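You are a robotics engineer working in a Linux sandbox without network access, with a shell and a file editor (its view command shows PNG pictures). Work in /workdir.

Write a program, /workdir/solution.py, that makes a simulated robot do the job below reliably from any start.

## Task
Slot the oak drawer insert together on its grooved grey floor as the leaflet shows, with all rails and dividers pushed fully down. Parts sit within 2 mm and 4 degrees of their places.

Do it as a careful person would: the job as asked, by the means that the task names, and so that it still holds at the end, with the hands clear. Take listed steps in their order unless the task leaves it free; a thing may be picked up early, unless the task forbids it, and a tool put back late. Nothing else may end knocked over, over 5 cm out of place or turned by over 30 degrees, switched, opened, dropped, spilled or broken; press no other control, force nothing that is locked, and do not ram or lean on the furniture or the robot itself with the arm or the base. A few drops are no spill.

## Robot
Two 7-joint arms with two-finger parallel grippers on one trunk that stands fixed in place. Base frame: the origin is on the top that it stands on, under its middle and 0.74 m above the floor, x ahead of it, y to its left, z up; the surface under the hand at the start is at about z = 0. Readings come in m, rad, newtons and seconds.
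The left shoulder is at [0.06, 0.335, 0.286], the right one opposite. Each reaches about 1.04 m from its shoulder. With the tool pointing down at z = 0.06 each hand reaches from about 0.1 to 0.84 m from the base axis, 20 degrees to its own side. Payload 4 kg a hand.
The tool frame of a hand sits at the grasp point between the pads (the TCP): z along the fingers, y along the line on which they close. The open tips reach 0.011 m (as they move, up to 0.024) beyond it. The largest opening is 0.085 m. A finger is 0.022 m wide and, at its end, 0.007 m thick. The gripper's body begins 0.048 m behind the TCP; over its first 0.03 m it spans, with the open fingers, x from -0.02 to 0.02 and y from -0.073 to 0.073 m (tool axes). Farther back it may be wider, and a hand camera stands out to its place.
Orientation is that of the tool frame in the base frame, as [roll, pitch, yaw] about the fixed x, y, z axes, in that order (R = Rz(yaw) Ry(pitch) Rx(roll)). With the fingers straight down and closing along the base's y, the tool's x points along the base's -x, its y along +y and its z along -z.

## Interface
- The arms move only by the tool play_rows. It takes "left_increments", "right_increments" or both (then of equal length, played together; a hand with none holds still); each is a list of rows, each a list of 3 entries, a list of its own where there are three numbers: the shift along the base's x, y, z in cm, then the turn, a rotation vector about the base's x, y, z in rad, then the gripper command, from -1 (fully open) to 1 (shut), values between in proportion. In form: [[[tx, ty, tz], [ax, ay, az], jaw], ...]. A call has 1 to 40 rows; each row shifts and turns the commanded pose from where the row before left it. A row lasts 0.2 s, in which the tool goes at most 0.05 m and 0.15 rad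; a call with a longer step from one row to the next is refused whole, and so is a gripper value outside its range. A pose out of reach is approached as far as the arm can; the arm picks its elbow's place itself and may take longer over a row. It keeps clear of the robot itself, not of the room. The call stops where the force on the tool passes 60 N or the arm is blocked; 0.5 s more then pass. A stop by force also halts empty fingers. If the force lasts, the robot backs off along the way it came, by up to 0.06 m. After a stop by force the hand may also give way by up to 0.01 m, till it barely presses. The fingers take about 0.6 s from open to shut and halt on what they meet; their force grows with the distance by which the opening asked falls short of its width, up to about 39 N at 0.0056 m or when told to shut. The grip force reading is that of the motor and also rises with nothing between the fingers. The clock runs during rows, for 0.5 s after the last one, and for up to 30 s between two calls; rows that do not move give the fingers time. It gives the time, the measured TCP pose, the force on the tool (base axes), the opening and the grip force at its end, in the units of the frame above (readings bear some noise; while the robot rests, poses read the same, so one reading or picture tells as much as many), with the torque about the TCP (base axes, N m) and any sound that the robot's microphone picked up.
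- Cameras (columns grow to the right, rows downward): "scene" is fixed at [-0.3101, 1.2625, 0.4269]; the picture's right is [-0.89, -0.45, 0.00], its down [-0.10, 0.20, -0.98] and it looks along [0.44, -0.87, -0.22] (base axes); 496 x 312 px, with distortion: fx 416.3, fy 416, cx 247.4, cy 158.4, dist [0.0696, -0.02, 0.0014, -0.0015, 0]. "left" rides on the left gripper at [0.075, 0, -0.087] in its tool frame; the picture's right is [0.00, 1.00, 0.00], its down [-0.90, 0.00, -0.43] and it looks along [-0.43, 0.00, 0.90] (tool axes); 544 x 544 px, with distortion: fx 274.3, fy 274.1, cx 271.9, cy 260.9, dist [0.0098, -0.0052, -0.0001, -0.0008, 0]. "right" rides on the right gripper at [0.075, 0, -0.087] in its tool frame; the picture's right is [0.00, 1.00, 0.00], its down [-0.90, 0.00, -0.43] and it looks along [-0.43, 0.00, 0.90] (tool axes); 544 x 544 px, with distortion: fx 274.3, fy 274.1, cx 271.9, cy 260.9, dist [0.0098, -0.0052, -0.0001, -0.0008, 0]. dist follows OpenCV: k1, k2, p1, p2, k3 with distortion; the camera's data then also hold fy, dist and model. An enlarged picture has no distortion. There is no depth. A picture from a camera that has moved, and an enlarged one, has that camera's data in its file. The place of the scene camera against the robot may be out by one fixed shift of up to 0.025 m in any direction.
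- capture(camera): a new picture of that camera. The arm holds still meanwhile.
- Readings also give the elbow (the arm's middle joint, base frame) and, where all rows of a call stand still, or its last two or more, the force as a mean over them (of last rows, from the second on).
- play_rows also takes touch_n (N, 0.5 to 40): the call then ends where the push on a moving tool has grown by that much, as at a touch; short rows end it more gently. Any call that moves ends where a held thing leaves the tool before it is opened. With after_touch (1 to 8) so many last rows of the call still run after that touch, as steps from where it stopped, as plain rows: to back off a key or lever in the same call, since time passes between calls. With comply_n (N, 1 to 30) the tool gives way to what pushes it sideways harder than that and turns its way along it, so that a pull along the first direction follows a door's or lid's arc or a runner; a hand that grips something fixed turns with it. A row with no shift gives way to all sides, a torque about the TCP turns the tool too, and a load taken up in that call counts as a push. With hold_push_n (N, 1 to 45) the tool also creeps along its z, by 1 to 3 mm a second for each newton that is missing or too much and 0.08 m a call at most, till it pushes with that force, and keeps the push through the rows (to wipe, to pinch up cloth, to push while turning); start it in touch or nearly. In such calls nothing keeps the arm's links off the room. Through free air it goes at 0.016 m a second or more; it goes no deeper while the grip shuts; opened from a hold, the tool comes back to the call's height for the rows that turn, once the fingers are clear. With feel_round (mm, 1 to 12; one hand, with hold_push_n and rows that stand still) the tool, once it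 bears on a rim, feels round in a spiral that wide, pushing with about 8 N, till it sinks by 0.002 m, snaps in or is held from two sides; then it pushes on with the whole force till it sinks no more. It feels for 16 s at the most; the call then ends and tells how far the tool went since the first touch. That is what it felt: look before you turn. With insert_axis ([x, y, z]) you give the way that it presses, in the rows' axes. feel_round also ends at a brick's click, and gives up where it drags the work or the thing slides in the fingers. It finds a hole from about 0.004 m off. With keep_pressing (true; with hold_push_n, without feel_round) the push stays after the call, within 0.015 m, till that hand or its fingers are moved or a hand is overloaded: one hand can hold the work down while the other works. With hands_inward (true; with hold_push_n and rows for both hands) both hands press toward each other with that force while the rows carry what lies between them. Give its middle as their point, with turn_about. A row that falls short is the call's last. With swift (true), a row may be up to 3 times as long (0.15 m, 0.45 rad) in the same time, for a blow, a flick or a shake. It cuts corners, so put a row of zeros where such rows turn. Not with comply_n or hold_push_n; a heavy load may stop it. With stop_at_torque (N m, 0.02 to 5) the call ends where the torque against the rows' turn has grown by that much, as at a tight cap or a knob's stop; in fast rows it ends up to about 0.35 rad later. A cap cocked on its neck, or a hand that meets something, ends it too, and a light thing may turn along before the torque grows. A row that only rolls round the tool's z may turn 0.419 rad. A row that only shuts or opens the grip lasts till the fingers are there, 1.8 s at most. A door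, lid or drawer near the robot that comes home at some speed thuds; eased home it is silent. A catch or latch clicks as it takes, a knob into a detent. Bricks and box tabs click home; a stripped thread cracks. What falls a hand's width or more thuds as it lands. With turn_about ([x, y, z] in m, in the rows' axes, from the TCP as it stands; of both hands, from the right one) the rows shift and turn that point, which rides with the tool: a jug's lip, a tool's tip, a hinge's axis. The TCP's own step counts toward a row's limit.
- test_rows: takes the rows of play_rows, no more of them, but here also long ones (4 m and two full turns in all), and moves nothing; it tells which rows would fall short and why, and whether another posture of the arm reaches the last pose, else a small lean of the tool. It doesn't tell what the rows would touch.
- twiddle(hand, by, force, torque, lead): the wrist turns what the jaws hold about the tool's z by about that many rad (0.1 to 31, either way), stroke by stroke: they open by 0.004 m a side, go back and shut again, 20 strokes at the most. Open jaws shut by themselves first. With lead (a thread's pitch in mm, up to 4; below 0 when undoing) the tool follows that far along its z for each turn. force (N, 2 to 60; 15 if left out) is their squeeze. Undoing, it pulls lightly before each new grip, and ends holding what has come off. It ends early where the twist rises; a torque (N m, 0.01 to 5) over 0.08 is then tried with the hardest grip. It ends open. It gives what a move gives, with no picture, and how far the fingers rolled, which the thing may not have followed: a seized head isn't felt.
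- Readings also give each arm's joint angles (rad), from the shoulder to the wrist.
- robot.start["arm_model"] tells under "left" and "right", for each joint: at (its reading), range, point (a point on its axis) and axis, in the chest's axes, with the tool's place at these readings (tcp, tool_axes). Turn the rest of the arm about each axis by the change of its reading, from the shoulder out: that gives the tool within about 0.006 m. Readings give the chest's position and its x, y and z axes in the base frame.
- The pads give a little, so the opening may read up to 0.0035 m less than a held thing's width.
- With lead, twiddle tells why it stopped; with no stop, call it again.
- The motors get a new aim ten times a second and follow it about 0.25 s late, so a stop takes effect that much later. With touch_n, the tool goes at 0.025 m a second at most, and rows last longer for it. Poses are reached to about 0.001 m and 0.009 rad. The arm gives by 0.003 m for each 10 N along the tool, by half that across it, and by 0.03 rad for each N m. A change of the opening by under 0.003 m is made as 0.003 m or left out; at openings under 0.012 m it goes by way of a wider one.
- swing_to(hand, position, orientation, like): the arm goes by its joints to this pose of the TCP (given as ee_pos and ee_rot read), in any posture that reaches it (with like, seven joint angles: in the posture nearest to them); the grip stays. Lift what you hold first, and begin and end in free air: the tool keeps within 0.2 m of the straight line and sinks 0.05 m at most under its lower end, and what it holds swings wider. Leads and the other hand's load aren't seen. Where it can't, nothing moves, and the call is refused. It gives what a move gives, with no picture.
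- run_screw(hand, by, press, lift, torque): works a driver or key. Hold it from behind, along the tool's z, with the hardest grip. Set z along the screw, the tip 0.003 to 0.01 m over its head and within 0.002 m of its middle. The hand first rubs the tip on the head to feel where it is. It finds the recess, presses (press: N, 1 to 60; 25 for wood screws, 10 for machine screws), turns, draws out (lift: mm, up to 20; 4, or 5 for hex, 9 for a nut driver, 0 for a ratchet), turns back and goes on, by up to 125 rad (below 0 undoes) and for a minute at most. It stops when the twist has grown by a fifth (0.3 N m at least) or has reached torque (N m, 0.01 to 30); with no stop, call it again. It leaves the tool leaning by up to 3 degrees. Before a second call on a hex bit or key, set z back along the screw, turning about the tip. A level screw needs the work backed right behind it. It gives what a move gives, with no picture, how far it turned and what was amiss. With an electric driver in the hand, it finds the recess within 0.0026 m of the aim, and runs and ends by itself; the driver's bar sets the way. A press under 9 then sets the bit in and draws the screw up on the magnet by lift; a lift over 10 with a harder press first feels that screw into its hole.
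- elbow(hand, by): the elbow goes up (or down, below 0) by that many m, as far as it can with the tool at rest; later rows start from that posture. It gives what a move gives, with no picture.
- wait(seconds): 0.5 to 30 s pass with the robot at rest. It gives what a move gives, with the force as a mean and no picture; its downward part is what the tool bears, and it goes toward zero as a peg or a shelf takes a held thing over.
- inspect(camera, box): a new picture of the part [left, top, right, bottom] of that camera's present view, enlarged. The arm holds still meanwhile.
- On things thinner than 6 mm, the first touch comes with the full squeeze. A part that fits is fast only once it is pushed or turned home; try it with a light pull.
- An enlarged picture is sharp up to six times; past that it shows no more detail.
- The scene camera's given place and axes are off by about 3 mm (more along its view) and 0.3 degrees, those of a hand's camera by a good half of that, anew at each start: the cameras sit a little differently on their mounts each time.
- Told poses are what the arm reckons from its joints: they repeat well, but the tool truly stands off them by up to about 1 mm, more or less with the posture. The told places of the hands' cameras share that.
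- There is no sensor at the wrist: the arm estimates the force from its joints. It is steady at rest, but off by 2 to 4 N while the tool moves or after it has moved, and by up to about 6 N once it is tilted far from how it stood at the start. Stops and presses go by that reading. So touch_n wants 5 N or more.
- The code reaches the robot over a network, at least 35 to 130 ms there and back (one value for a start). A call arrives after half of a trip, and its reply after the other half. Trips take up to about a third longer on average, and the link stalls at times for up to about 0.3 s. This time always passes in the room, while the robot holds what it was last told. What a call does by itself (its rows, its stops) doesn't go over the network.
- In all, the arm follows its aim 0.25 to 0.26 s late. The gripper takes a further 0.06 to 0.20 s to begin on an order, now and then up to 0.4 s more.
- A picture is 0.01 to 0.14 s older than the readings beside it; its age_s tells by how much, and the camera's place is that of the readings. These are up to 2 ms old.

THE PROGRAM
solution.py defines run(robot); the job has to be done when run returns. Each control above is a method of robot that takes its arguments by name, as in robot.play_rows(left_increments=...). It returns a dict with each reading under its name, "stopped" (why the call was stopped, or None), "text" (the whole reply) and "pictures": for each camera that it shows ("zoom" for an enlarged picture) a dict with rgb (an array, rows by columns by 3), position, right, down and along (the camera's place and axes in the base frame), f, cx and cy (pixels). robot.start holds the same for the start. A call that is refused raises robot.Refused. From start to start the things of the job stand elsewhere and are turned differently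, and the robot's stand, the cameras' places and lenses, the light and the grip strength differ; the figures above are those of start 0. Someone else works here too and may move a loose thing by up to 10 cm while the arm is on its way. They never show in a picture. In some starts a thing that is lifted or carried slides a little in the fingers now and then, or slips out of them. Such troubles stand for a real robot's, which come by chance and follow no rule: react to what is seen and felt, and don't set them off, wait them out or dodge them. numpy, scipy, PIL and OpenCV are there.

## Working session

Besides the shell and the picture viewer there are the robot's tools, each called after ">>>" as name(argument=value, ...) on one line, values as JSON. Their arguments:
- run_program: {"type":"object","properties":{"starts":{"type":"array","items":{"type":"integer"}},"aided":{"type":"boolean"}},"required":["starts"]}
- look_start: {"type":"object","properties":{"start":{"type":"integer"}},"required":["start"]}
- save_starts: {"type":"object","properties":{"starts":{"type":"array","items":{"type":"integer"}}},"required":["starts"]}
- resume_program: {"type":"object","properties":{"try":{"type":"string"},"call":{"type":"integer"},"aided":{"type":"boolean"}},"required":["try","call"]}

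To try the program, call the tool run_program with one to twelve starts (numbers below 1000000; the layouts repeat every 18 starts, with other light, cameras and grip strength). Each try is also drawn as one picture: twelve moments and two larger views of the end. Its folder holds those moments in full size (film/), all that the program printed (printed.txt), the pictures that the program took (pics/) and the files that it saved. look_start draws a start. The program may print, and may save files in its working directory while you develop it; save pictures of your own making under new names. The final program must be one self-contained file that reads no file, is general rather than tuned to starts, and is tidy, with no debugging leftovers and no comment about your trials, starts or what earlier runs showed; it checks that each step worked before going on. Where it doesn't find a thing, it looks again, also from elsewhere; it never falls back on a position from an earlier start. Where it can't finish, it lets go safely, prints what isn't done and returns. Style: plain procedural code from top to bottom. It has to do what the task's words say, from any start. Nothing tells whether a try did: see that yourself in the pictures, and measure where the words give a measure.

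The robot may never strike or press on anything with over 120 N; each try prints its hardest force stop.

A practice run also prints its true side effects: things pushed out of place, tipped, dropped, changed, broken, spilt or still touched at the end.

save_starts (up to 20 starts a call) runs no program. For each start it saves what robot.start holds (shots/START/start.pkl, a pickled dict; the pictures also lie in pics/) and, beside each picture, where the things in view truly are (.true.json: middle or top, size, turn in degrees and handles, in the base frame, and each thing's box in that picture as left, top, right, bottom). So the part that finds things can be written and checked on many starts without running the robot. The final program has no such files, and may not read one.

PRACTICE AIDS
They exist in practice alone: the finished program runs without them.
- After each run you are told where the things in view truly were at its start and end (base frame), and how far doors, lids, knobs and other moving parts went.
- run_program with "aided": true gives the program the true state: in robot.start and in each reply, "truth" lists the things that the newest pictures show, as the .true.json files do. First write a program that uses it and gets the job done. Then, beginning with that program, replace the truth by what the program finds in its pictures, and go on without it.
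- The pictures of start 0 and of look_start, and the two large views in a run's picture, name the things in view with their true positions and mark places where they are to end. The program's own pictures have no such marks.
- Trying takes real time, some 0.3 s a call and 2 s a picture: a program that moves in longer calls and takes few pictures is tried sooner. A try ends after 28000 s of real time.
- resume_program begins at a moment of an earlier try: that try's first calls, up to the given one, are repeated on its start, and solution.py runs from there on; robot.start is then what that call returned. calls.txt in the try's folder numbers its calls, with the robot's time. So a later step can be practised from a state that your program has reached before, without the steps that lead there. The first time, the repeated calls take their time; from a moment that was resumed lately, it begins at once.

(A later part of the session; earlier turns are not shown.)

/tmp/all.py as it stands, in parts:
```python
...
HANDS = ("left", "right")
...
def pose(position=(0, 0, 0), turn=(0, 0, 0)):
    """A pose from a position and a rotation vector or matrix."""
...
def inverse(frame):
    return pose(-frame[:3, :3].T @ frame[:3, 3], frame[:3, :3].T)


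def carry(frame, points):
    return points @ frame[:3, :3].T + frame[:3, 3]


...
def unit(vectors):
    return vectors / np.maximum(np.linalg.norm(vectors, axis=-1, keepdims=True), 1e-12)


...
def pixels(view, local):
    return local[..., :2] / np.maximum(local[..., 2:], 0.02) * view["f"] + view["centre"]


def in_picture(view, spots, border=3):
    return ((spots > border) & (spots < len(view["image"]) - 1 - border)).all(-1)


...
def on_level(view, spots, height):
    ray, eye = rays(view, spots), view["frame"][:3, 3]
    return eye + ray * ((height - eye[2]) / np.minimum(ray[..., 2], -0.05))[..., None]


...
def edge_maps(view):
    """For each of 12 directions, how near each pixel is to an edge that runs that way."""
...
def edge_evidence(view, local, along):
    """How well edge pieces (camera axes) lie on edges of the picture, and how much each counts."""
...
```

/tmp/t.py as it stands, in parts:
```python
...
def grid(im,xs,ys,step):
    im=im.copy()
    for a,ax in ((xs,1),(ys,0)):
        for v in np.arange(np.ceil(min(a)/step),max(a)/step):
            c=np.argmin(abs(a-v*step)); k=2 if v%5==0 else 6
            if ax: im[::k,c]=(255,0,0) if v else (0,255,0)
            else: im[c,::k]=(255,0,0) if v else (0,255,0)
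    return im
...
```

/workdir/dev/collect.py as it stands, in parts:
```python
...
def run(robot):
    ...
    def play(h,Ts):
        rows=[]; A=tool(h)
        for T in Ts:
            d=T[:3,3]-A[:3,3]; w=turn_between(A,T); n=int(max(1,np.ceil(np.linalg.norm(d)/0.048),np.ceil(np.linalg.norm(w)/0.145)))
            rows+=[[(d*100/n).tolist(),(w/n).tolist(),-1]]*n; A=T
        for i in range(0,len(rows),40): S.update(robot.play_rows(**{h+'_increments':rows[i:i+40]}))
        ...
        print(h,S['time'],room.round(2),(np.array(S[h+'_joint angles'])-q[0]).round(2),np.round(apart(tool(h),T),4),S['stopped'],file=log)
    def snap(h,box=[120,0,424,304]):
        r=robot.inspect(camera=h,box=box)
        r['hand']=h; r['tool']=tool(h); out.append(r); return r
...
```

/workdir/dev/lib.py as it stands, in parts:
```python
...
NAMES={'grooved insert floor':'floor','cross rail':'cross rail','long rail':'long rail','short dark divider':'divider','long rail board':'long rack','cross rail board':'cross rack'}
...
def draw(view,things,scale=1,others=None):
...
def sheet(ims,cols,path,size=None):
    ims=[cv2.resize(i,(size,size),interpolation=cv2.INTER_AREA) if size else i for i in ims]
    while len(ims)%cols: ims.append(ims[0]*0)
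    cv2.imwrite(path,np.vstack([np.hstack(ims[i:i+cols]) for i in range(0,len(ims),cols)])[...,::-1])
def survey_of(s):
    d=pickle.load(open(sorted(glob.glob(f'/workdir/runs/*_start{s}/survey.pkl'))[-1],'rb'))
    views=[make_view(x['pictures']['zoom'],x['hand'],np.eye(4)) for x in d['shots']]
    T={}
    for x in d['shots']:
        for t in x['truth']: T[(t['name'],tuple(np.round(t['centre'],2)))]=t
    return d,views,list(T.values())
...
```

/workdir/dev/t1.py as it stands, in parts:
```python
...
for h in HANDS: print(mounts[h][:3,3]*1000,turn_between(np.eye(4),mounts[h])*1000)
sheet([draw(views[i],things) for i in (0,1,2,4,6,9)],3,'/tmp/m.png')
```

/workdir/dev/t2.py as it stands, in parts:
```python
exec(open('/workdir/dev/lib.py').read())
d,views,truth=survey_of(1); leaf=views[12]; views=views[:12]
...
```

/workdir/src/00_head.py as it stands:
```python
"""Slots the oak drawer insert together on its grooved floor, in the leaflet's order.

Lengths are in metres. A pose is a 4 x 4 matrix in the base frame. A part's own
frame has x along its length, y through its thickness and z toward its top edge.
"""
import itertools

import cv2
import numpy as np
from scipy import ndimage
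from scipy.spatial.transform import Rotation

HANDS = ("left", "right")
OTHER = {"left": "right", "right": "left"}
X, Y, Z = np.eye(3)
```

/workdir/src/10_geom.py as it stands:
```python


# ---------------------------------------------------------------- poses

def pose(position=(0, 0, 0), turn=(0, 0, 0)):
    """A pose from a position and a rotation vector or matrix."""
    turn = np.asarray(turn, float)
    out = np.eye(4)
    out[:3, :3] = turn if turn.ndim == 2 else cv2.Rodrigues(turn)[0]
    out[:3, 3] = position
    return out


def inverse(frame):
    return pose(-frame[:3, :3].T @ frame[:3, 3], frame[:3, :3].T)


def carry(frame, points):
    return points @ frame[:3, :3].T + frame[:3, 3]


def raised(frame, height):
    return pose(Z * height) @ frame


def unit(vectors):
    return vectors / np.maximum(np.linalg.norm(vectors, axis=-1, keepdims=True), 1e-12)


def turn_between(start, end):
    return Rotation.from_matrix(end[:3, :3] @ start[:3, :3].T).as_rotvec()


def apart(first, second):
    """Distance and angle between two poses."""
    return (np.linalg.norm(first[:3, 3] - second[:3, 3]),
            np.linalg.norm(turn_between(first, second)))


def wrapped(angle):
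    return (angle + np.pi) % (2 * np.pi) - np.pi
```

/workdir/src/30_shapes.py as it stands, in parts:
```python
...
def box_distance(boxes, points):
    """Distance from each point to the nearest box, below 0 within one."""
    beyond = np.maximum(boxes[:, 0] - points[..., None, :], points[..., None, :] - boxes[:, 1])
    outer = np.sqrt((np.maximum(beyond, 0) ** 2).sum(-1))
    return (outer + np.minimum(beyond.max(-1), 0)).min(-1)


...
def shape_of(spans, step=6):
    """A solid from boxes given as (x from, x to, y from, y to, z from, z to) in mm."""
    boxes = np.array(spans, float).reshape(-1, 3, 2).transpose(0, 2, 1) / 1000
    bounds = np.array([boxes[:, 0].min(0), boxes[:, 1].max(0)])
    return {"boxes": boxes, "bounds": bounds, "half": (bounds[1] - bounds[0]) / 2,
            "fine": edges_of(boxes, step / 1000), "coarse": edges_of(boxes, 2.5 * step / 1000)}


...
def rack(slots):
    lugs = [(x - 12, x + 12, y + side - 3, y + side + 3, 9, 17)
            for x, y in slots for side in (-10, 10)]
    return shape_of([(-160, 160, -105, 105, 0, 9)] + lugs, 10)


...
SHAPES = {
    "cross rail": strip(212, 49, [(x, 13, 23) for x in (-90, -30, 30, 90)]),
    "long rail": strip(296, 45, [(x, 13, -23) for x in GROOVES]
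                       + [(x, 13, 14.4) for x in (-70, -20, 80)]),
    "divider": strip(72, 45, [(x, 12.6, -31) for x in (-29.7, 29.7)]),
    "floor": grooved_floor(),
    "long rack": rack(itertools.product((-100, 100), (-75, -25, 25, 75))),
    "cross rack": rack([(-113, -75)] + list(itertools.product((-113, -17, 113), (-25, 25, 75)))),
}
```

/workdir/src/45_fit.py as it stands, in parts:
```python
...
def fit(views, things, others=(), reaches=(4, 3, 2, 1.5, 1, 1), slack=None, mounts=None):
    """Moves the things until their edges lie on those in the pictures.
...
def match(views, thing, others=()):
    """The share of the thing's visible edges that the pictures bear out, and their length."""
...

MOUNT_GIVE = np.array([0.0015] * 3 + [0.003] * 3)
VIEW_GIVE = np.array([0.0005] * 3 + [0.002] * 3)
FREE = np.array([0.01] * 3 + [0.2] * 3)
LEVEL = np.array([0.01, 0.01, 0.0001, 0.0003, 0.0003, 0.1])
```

```bash
cd /workdir; python3 - <<'E'
import re
p='src/30_shapes.py'; s=open(p).read()
s=s.replace('''rack([(-113, -75)] + list(itertools.product((-113, -17, 113), (-25, 25, 75)))),
}''','''rack([(-116, -75)] + list(itertools.product((-116, -15, 105), (-25, 25, 75)))),
    "leaflet": shape_of([(-210, 210, 0, 3, 0, 297)], 10),
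}
PARTS = ("cross rail", "long rail", "divider")
LEAFLET_LEAN = 0.49''')
open(p,'w').write(s)
p='src/45_fit.py'; s=open(p).read()
s=s[:s.index('\n\nMOUNT_GIVE =')]
open(p,'w').write(s)
E
cat >> src/30_shapes.py <<'E'

MOUNT_GIVE = np.array([0.0015] * 3 + [0.003] * 3)
VIEW_GIVE = np.array([0.0005] * 3 + [0.002] * 3)
FREE = np.array([0.01] * 3 + [0.2] * 3)
LEVEL = np.array([0.01, 0.01, 0.0001, 0.0003, 0.0003, 0.1])
STANDING = np.array([0.01, 0.004, 0.002, 0.01, 0.02, 0.02])


def thing_of(kind, frame):
    give = FREE if kind in PARTS else STANDING if kind == "leaflet" else LEVEL
    return {"kind": kind, "shape": SHAPES[kind], "frame": frame, "give": give}


def gap_to(thing, points):
    return box_distance(thing["shape"]["boxes"], carry(inverse(thing["frame"]), points))


def outline(thing):
    return carry(thing["frame"], thing["shape"]["fine"]["point"])


def overlap(first, second):
    """Whether two things claim the same room."""
    for one, other in ((first, second), (second, first)):
        edges = one["shape"]["fine"]
        core = carry(one["frame"], edges["point"] - 0.003 * edges["faces"].sum(1))
        if np.mean(gap_to(other, core) < -0.001) > 0.04:
            return True
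    return False
E
cat > src/50_find.py <<'E'


# ---------------------------------------------------------------- finding things

def segments(view):
    """Straight edges of a picture as pairs of pixels."""
    if "segments" not in view:
        image = np.log(view["image"] + 25)
        red = cv2.GaussianBlur(image[..., 0] - image[..., 1], (0, 0), 0.8)
        found = [np.zeros((0, 2, 2))]
        for layer in ((image.mean(2) - 3.3) * 110, (red - np.median(red)) * 500 + 110):
            lines = cv2.createLineSegmentDetector(0, 0.8, 0.6, 1.0).detect(
                np.uint8(np.clip(layer, 0, 255)))[0]
            found += [] if lines is None else [lines.reshape(-1, 2, 2)]
        ends = np.concatenate(found)
        view["segments"] = ends[np.linalg.norm(ends[:, 1] - ends[:, 0], axis=1) > 22]
    return view["segments"]


def line_frame(ends):
    along = unit(ends[1] - ends[0])
    across = unit(np.cross(Z, along))
    return pose(ends.mean(0), np.array([along, across, np.cross(along, across)]).T)


def support(views, edges, frames):
    """For many poses of a shape, the length of edge that the pictures bear out, less the rest."""
    total = np.zeros(len(frames))
    point, along = np.float32(edges["point"]), np.float32(edges["along"])
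    heights = (edges["faces"] * edges["point"][:, None]).sum(2)
    for view in views:
        relative = np.float32(inverse(view["frame"]) @ frames)
        turn, shift = relative[:, :3, :3].transpose(0, 2, 1), relative[:, None, :3, 3]
        eye = -(shift @ relative[:, :3, :3])[:, 0]
        facing = [eye @ edges["faces"][:, k].T > heights[:, k] for k in (0, 1)]
        seen = np.where(edges["convex"], facing[0] | facing[1], facing[0] & facing[1])
        evidence, weight = edge_evidence(view, point @ turn + shift, along @ turn)
        total += ((evidence - 0.35) * weight * seen) @ edges["length"]
    return total


def slid(frames, play, step=0.002):
    """The poses shifted along their line's direction by up to the play."""
    slides = np.arange(-round(play / step), round(play / step) + 1) * step
    shifts = np.tile(np.eye(4), (len(slides), 1, 1, 1))
    shifts[:, 0, 0, 3] = slides
    return (shifts @ frames).reshape(-1, 4, 4)


def facing_views(views, points):
    return [view for view in views
            if in_picture(view, pixels(view, carry(inverse(view["frame"]), points))).any()]


def find_fixture(views, kind, known):
    """The best pose for the floor, a rack or the leaflet, tried along the longest level edges."""
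    shape = SHAPES[kind]
    if kind == "leaflet":
        level = 0.003
        sides = [pose(turn=[0, 0, k * np.pi]) @ pose(turn=[-LEAFLET_LEAN, 0, 0]) for k in (0, 1)]
    else:
        level = 2 * shape["half"][2] if kind == "floor" else 0.009
        top = shape["boxes"][:, 1, 2].min() if "rack" in kind else shape["half"][2]
        sides = [pose(turn=[0, 0, flip * np.pi]) @ pose([0, shape["half"][1 - k % 2], -top],
                                                        [0, 0, k * np.pi / 2])
                 for k in range(4) for flip in (0, 1)]
    lines = np.concatenate([on_level(view, segments(view), level) for view in views])
    lines = lines[(lines[..., 0] > 0).all(1) & (np.abs(lines[..., :2]) < 0.8).all((1, 2))]
    for thing in known:
        lines = lines[gap_to(thing, lines).max(1) > 0.006]
    lengths = np.linalg.norm(lines[:, 1] - lines[:, 0], axis=1)
    ranked = []
    for ends, length in zip(lines[lengths > 0.07], lengths[lengths > 0.07]):
        piece = {"point": np.outer(np.linspace(-0.45, 0.45, 10) * length, X),
                 "along": np.tile(X, (10, 1)), "faces": np.tile(Z, (10, 2, 1)),
                 "convex": np.ones(10, bool), "length": np.full(10, length / 10)}
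        ranked.append((support(views, piece, line_frame(ends)[None])[0], length, line_frame(ends)))
    tried, best = [], (0.0, None)
    for _, length, frame in sorted(ranked, key=lambda entry: -entry[0]):
        back = inverse(frame)
        if any(abs(carry(back, t[:3, 3])[1]) < 0.005 and abs(t[:3, 0] @ frame[:3, 1]) < 0.04
               for t in tried):
            continue
        tried.append(frame)
        frames = frame @ slid(np.array(sides), max(shape["half"][0] - length / 2, 0) + 0.006, 0.004)
        scores = support(facing_views(views, frame[None, :3, 3]), shape["coarse"], frames)
        thing = thing_of(kind, frames[scores.argmax()])
        fit(views, [thing], known, (4, 2, 1))
        share, length = match(views, thing, known)
        if (share - 0.4) * length > best[0] and not any(overlap(thing, other) for other in known):
            best = ((share - 0.4) * length, thing)
        if len(tried) == 12:
            break
    return best[1]


def space_lines(views):
    """Straight edges in space: those of each picture, at the heights that suit the others."""
    heights = np.arange(0.004, 0.11, 0.002)
    shares = np.linspace(0.05, 0.95, 10)
    first, last = (grid.ravel() for grid in np.meshgrid(*[np.arange(len(heights))] * 2))
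    levels = np.rint(np.outer(first, 1 - shares) + np.outer(last, shares)).astype(int)
    found = []
    for view in views:
        ends = segments(view)
        spots = ends[:, :1] + shares[:, None] * (ends[:, 1:] - ends[:, :1])
        points = on_level(view, spots[:, :, None], heights)
        along = unit(points[:, -1:] - points[:, :1])
        votes, voters = np.zeros(points.shape[:3]), np.full(points.shape[:3], 1.0)
        for other in views:
            if other is not view:
                evidence, weight = edge_evidence(other, carry(inverse(other["frame"]), points),
                                                 along @ other["frame"][:3, :3])
                votes, voters = votes + evidence * weight, voters + weight
        length = np.linalg.norm(points[:, -1, 20] - points[:, 0, 20], axis=1) / 0.9
        slope = np.abs(heights[first] - heights[last]) / length[:, None]
        scores = (votes / voters)[:, np.arange(10), levels].mean(2)
        scores -= 0.1 * slope + 0.03 * (slope > 0) + (slope > 0.8)
        for k in np.flatnonzero((length > 0.025) & (length < 0.31)):
            for _ in range(2):
                pick = scores[k].argmax()
                if scores[k, pick] > 0.33:
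                    found.append((scores[k, pick] * length[k] ** 0.3,
                                  on_level(view, ends[k], heights[[first[pick], last[pick]]])))
                scores[k, np.abs(first + last - first[pick] - last[pick]) < 8] = 0
    return [ends for _, ends in sorted(found, key=lambda entry: -entry[0])]


def cross_sections(views, frame, length, height):
    """The likeliest ways for a strip to lie with one of its upper edges on a line."""
    rolls = np.arange(0, 2 * np.pi, np.pi / 30)
    frames = np.array([pose(turn=[roll, 0, 0]) @ pose([0, side * 0.006, -height / 2])
                       for side in (1, -1) for roll in rolls])
    corners = np.array([[0, y, z] for y in (-1, 1) for z in (-1, 1)])
    points = (np.outer(np.linspace(-0.4, 0.4, 6) * length, X)[:, None]
              + corners * [0, 0.006, height / 2]).reshape(-1, 3)
    edges = {"point": points, "along": np.tile(X, (24, 1)), "convex": np.ones(24, bool),
             "faces": np.tile(corners[:, None] * np.array([Y, Z]), (6, 1, 1)), "length": np.ones(24)}
    lowest = ((frame @ frames)[:, 2, :3] @ points.T).min(1) + (frame @ frames)[:, 2, 3]
    frames = frames[(frames[:, 2, 3] < 0) & (lowest > -0.006 - 0.5 * length * abs(frame[2, 0]))]
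    if not len(frames):
        return []
    scores = support(views, edges, frame @ frames) + 0.5 * (np.abs(frames[:, 2, 1:3]).max(1) > 0.999)
    best = frames[scores.argmax()]
    far = np.linalg.norm(frames[:, :3, 3] - best[:3, 3], axis=1) > 0.008
    return [best] + ([frames[far][scores[far].argmax()]] if far.any() else [])


FLIPS = {"cross rail": (0, 1), "long rail": (0, 1, 2, 3), "divider": (0, 1)}
HALF_TURNS = np.array([np.diag(d + [1.0]) for d in ([1, 1, 1], [1, -1, -1], [-1, -1, 1], [-1, 1, -1])])


def best_flip(views, thing, others):
    """Fits the part and the same part turned over, and keeps the way round that suits best."""
    options = [dict(thing, frame=thing["frame"] @ HALF_TURNS[k]) for k in FLIPS[thing["kind"]]]
    scores = []
    for option in options:
        fit(views, [option], others, (2, 1))
        share, length = match(views, option, others)
        scores.append((share - 0.6) * length)
    thing["frame"] = options[int(np.argmax(scores))]["frame"]


def find_parts(views, wanted, known, near=None):
    """Looks for the wanted number of each kind of part among the edges nothing else explains."""
    found, tried = [], []
    for ends in space_lines(views):
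        middle = ends.mean(0)
        if middle[0] < 0 or (near is not None and np.linalg.norm(middle[:2] - near[:2]) > 0.3):
            continue
        sure = [thing for thing in found if thing["share"] > 0.7]
        if all(sum(t["kind"] == kind for t in sure) >= count for kind, count in wanted.items()):
            break
        if any(gap_to(thing, ends).max() < 0.004 for thing in known + sure):
            continue
        if any(np.linalg.norm(t - e, axis=1).max() < 0.004 for t in tried for e in (ends, ends[::-1])):
            continue
        tried.append(ends)
        frame, length = line_frame(ends), np.linalg.norm(ends[1] - ends[0])
        watching = facing_views(views, ends)
        guesses = []
        for kind in wanted:
            half = SHAPES[kind]["half"]
            sections = cross_sections(watching, frame, length, 2 * half[2])
            if length < 2 * half[0] + 0.012 and sections:
                frames = np.array([s @ HALF_TURNS[k] for s in sections for k in FLIPS[kind]])
                frames = frame @ slid(frames, max(half[0] - length / 2, 0) + 0.004, 0.003)
                scores = support(watching, SHAPES[kind]["coarse"], frames)
                guesses.append((scores.max(), thing_of(kind, frames[scores.argmax()])))
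        for score, thing in guesses:
            if score > 0.012 * len(watching):
                fit(watching, [thing], known + sure, (3, 2, 1.5, 1))
                thing["share"], shown = match(views, thing, known + sure)
                thing["worth"] = (thing["share"] - 0.5) * shown
                if thing["share"] > 0.55 and outline(thing)[:, 2].min() > -0.004:
                    found = sorted(found + [thing], key=lambda t: -t["worth"])
                    found = [t for k, t in enumerate(found)
                             if not any(overlap(t, other) for other in known + found[:k])]
        if len(tried) > 300:
            break
    chosen = [thing for kind, count in wanted.items()
              for thing in [t for t in found if t["kind"] == kind][:count]]
    for thing in chosen:
        best_flip(views, thing, known + [other for other in chosen if other is not thing])
    print('tried',len(tried),[(t['kind'][0],round(t['share'],2),round(t['worth'],2)) for t in found])
    return chosen
E
sed -i '/^def thing_of/,+1d' dev/lib.py
cat > dev/t3.py <<'E'
exec(open('/workdir/dev/lib.py').read())
import sys
def compare(things,truth):
    for t in truth:
        k=NAMES.get(t['name'],'leaflet' if 'leaflet' in t['name'] else None)
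        if k is None: continue
        c=np.array(t['centre'])
        if 'rack' in k: c[2]=0
        if k=='leaflet': c=c*[1,1,0]-[0.0965,0,0]
        m=[x for x in things if x['kind']==k]
        if not m: print('   MISSING',k); continue
        x=min(m,key=lambda x:np.linalg.norm(x['frame'][:3,3]-c)); F=x['frame']
        e=(F[:3,3]-c)*1000; yaw=np.degrees(np.arctan2(F[1,0],F[0,0])); tilt=np.degrees(np.arccos(np.clip(F[2,2],-1,1)))
        dy=(yaw-t['yaw']-(90 if 'rack' in k else 0)+180)%360-180
        if k in('divider','cross rail','long rack'): dy=(dy+90)%180-90
        bad=np.linalg.norm(e)>(3 if k!='leaflet' else 9) or abs(dy)>2 or (k!='leaflet' and abs(tilt-t['tilt'])>3)
        if bad or VERB: print('   BAD' if bad else '   ok ',k,c,e,'dyaw %.1f tilt %.1f/%d'%(dy,tilt,t['tilt']),np.round(match(views,x,things),2))
VERB=len(sys.argv)==2
for s in map(int,sys.argv[1:]):
    d,views,truth=survey_of(s); views=views[:12]; t0=time.time()
    for v in views: edge_maps(v); segments(v)
    t1=time.time(); things=[]; mounts={h:np.eye(4) for h in HANDS}
    for k in ('floor','cross rack','long rack','leaflet'):
        t=find_fixture(views,k,things)
        if t: things.append(t)
    fit(views,things,reaches=(3,2,1.5,1),slack=VIEW_GIVE,mounts=mounts)
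    t2=time.time()
    things+=find_parts(views,{'cross rail':3,'long rail':4,'divider':4},things)
    fit(views,things,reaches=(2,1.5,1),slack=VIEW_GIVE,mounts=mounts)
    print('start',s,'times %.1f %.1f %.1f'%(t1-t0,t2-t1,time.time()-t2)); compare(things,truth)
    sheet([draw(views[i],things) for i in (0,1,2,4,6,9)],3,'/tmp/m.png')
E
python3 dev/t3.py 2
```

```text
tried 114 [('l', np.float64(0.85), np.float64(1.76)), ('l', np.float64(0.86), np.float64(1.69)), ('l', np.float64(0.76), np.float64(1.69)), ('l', np.float64(0.76), np.float64(1.65)), ('c', np.float64(0.86), np.float64(1.39)), ('c', np.float64(0.85), np.float64(1.09)), ('c', np.float64(0.77), np.float64(0.8)), ('d', np.float64(0.82), np.float64(0.6)), ('d', np.float64(0.83), np.float64(0.54)), ('d', np.float64(0.85), np.float64(0.5)), ('d', np.float64(0.88), np.float64(0.27))]
start 2 times 4.7 3.1 11.9
   ok  floor [0.328 0.167 0.006] [ 0.873 -0.159  0.278] dyaw 0.5 tilt 0.0/0 [ 0.86 16.23]
   ok  cross rail [ 0.46  -0.144  0.034] [ 0.481 -0.722 -0.113] dyaw 0.2 tilt 0.1/0 [0.88 3.86]
   ok  cross rail [ 0.459 -0.194  0.034] [ 0.747 -0.739 -0.458] dyaw 0.2 tilt 0.1/0 [0.88 3.07]
   ok  cross rail [ 0.458 -0.244  0.034] [ 1.011 -0.774 -0.657] dyaw 0.2 tilt 0.0/0 [0.87 2.81]
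   ok  long rail [0.392 0.603 0.011] [0.396 0.46  0.195] dyaw 0.1 tilt 96.9/97 [0.77 6.47]
   ok  long rail [0.366 0.488 0.032] [ 0.646  0.863 -0.289] dyaw -0.0 tilt 0.3/0 [0.86 4.86]
   ok  long rail [0.365 0.33  0.023] [ 0.468  0.328 -0.048] dyaw -0.3 tilt 0.0/0 [0.76 6.46]
   ok  long rail [0.357 0.389 0.032] [ 0.834  0.052 -0.143] dyaw 0.0 tilt 0.1/0 [0.85 5.27]
   ok  divider [ 0.23  -0.011  0.023] [ 0.24  -0.39  -0.181] dyaw -0.3 tilt 0.2/0 [0.86 1.85]
   ok  divider [ 0.298 -0.192  0.032] [ 0.588 -0.488 -0.043] dyaw 0.2 tilt 0.4/0 [0.86 1.65]
   ok  divider [ 0.502 -0.284  0.032] [ 0.497 -0.414 -0.471] dyaw -0.6 tilt 0.3/0 [0.89 0.72]
   ok  divider [ 0.446 -0.355  0.006] [ 0.419 -1.167  0.554] dyaw 0.5 tilt 90.4/90 [0.9  1.46]
   ok  long rack [0.364 0.463 0.   ] [0.385 0.86  0.166] dyaw 0.0 tilt 0.0/0 [ 0.75 12.1 ]
   ok  leaflet [0.528 0.115 0.   ] [0.617 0.297 5.901] dyaw 0.1 tilt 28.6/0 [0.82 2.14]
   ok  cross rack [ 0.414 -0.218  0.   ] [ 0.222 -0.989  0.177] dyaw 0.2 tilt 0.0/0 [ 0.87 12.81]
```

```bash
cd /workdir; sed -i "s/round(t\['share'\],2),round(t\['worth'\],2))/round(float(t['share']),2),round(float(t['worth']),2))/" src/50_find.py; (python3 dev/t3.py 0 1 4 7 > /tmp/a.txt & python3 dev/t3.py 8 10 13 17 > /tmp/b.txt; wait); cat /tmp/a.txt /tmp/b.txt
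sed -i 's/box=\[120,0,424,304\]/box=[92,0,452,360]/' dev/collect.py; cat src/00_head.py src/10_geom.py src/20_arm.py dev/collect.py > solution.py
```

```text
tried 301 [('l', 0.88, 2.11), ('l', 0.84, 1.92), ('l', 0.82, 1.87), ('l', 0.76, 1.61), ('c', 0.79, 1.14), ('c', 0.78, 0.96), ('c', 0.76, 0.81), ('d', 0.76, 0.45), ('d', 0.82, 0.43), ('d', 0.7, 0.33), ('d', 0.72, 0.28), ('c', 0.56, 0.23)]
start 0 times 4.9 3.4 30.7
   BAD leaflet [0.478 0.065 0.   ] [-158.352  579.348   -0.906] dyaw 90.1 tilt 28.1/0 [0.86 1.5 ]
tried 146 [('l', 0.84, 1.89), ('l', 0.91, 1.81), ('l', 0.87, 1.73), ('l', 0.89, 1.42), ('c', 0.83, 0.92), ('c', 0.79, 0.82), ('c', 0.8, 0.77), ('d', 0.81, 0.6), ('d', 0.86, 0.51), ('d', 0.81, 0.42), ('d', 0.8, 0.23), ('c', 0.58, 0.19)]
start 1 times 4.5 3.6 13.8
   BAD leaflet [0.54 0.06 0.  ] [-199.155  584.577   -1.617] dyaw 90.0 tilt 28.1/0 [0.89 1.43]
tried 73 [('l', 0.86, 1.84), ('l', 0.8, 1.71), ('l', 0.84, 1.47), ('l', 0.76, 1.2), ('c', 0.81, 1.1), ('c', 0.8, 1.02), ('c', 0.81, 0.95), ('d', 0.84, 0.71), ('d', 0.83, 0.65), ('d', 0.78, 0.52), ('d', 0.78, 0.42), ('c', 0.55, 0.14), ('c', 0.56, 0.14)]
start 4 times 4.5 3.0 7.2
   BAD leaflet [0.531 0.088 0.   ] [-323.443 -593.71    -0.268] dyaw -88.1 tilt 28.1/0 [0.93 0.81]
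tried 138 [('l', 0.91, 2.14), ('l', 0.88, 2.12), ('l', 0.84, 2.11), ('l', 0.85, 1.98), ('c', 0.89, 1.09), ('c', 0.87, 1.02), ('c', 0.74, 0.77), ('d', 0.88, 0.59), ('d', 0.9, 0.57), ('d', 0.83, 0.37), ('d', 0.73, 0.18)]
start 7 times 4.6 3.8 11.6
   BAD cross rail [ 0.454 -0.328  0.034] [ 0.249  2.342 -0.269] dyaw 0.3 tilt 7.0/0 [0.74 3.23]
   BAD divider [ 0.25  -0.209  0.029] [  -1.416 -165.423    3.485] dyaw 86.2 tilt 0.3/23 [0.91 1.44]
tried 301 [('l', 0.81, 2.33), ('l', 0.86, 2.1), ('l', 0.85, 2.04), ('l', 0.77, 1.8), ('c', 0.84, 0.73), ('c', 0.86, 0.73), ('c', 0.83, 0.7), ('d', 0.87, 0.65), ('d', 0.82, 0.38), ('d', 0.85, 0.19), ('c', 0.56, 0.15), ('c', 0.56, 0.12), ('d', 0.6, 0.06), ('d', 0.57, 0.06)]
start 8 times 4.9 3.4 25.5
   BAD divider [ 0.574 -0.419  0.032] [-89.968 -23.809   0.272] dyaw 82.7 tilt 0.2/0 [0.88 0.54]
   BAD leaflet [0.528 0.015 0.   ] [-210.924  579.686   -1.366] dyaw 90.0 tilt 28.1/0 [0.8  2.13]
tried 108 [('l', 0.76, 1.46), ('l', 0.76, 1.43), ('l', 0.76, 1.37), ('l', 0.71, 1.14), ('c', 0.83, 1.05), ('c', 0.85, 0.95), ('c', 0.81, 0.89), ('d', 0.86, 0.64), ('d', 0.86, 0.61), ('d', 0.9, 0.51), ('c', 0.62, 0.39), ('d', 0.82, 0.26), ('c', 0.57, 0.24)]
start 10 times 4.4 3.3 9.3
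tried 170 [('l', 0.88, 2.24), ('l', 0.9, 2.12), ('l', 0.87, 2.08), ('l', 0.83, 1.89), ('c', 0.74, 0.9), ('c', 0.76, 0.86), ('c', 0.74, 0.77), ('d', 0.77, 0.49), ('d', 0.74, 0.44), ('d', 0.77, 0.34), ('d', 0.75, 0.26)]
start 13 times 4.4 3.5 16.0
tried 301 [('l', 0.83, 1.87), ('l', 0.87, 1.84), ('l', 0.92, 1.83), ('l', 0.87, 1.61), ('c', 0.71, 0.74), ('c', 0.71, 0.68), ('d', 0.71, 0.32), ('d', 0.73, 0.27), ('c', 0.66, 0.23), ('d', 0.56, 0.08)]
start 17 times 4.6 3.5 29.2
   BAD cross rail [ 0.428 -0.302  0.034] [-0.877 52.22  -0.238] dyaw 0.2 tilt 0.3/0 [0.74 3.58]
   BAD divider [ 0.225 -0.234  0.032] [ 0.81   1.019 -3.641] dyaw -0.1 tilt 1.2/0 [0.75 1.56]
   BAD divider [ 0.203 -0.089  0.023] [  22.81  -143.981    5.359] dyaw 2.9 tilt 1.2/0 [0.75 1.56]
   BAD divider [ 0.482 -0.378  0.032] [-112.621   75.093    0.9  ] dyaw 10.5 tilt 178.7/0 [0.63 1.54]
   BAD leaflet [0.478 0.065 0.   ] [  0.349 -10.326   6.856] dyaw 0.0 tilt 28.6/0 [0.69 2.61]
```

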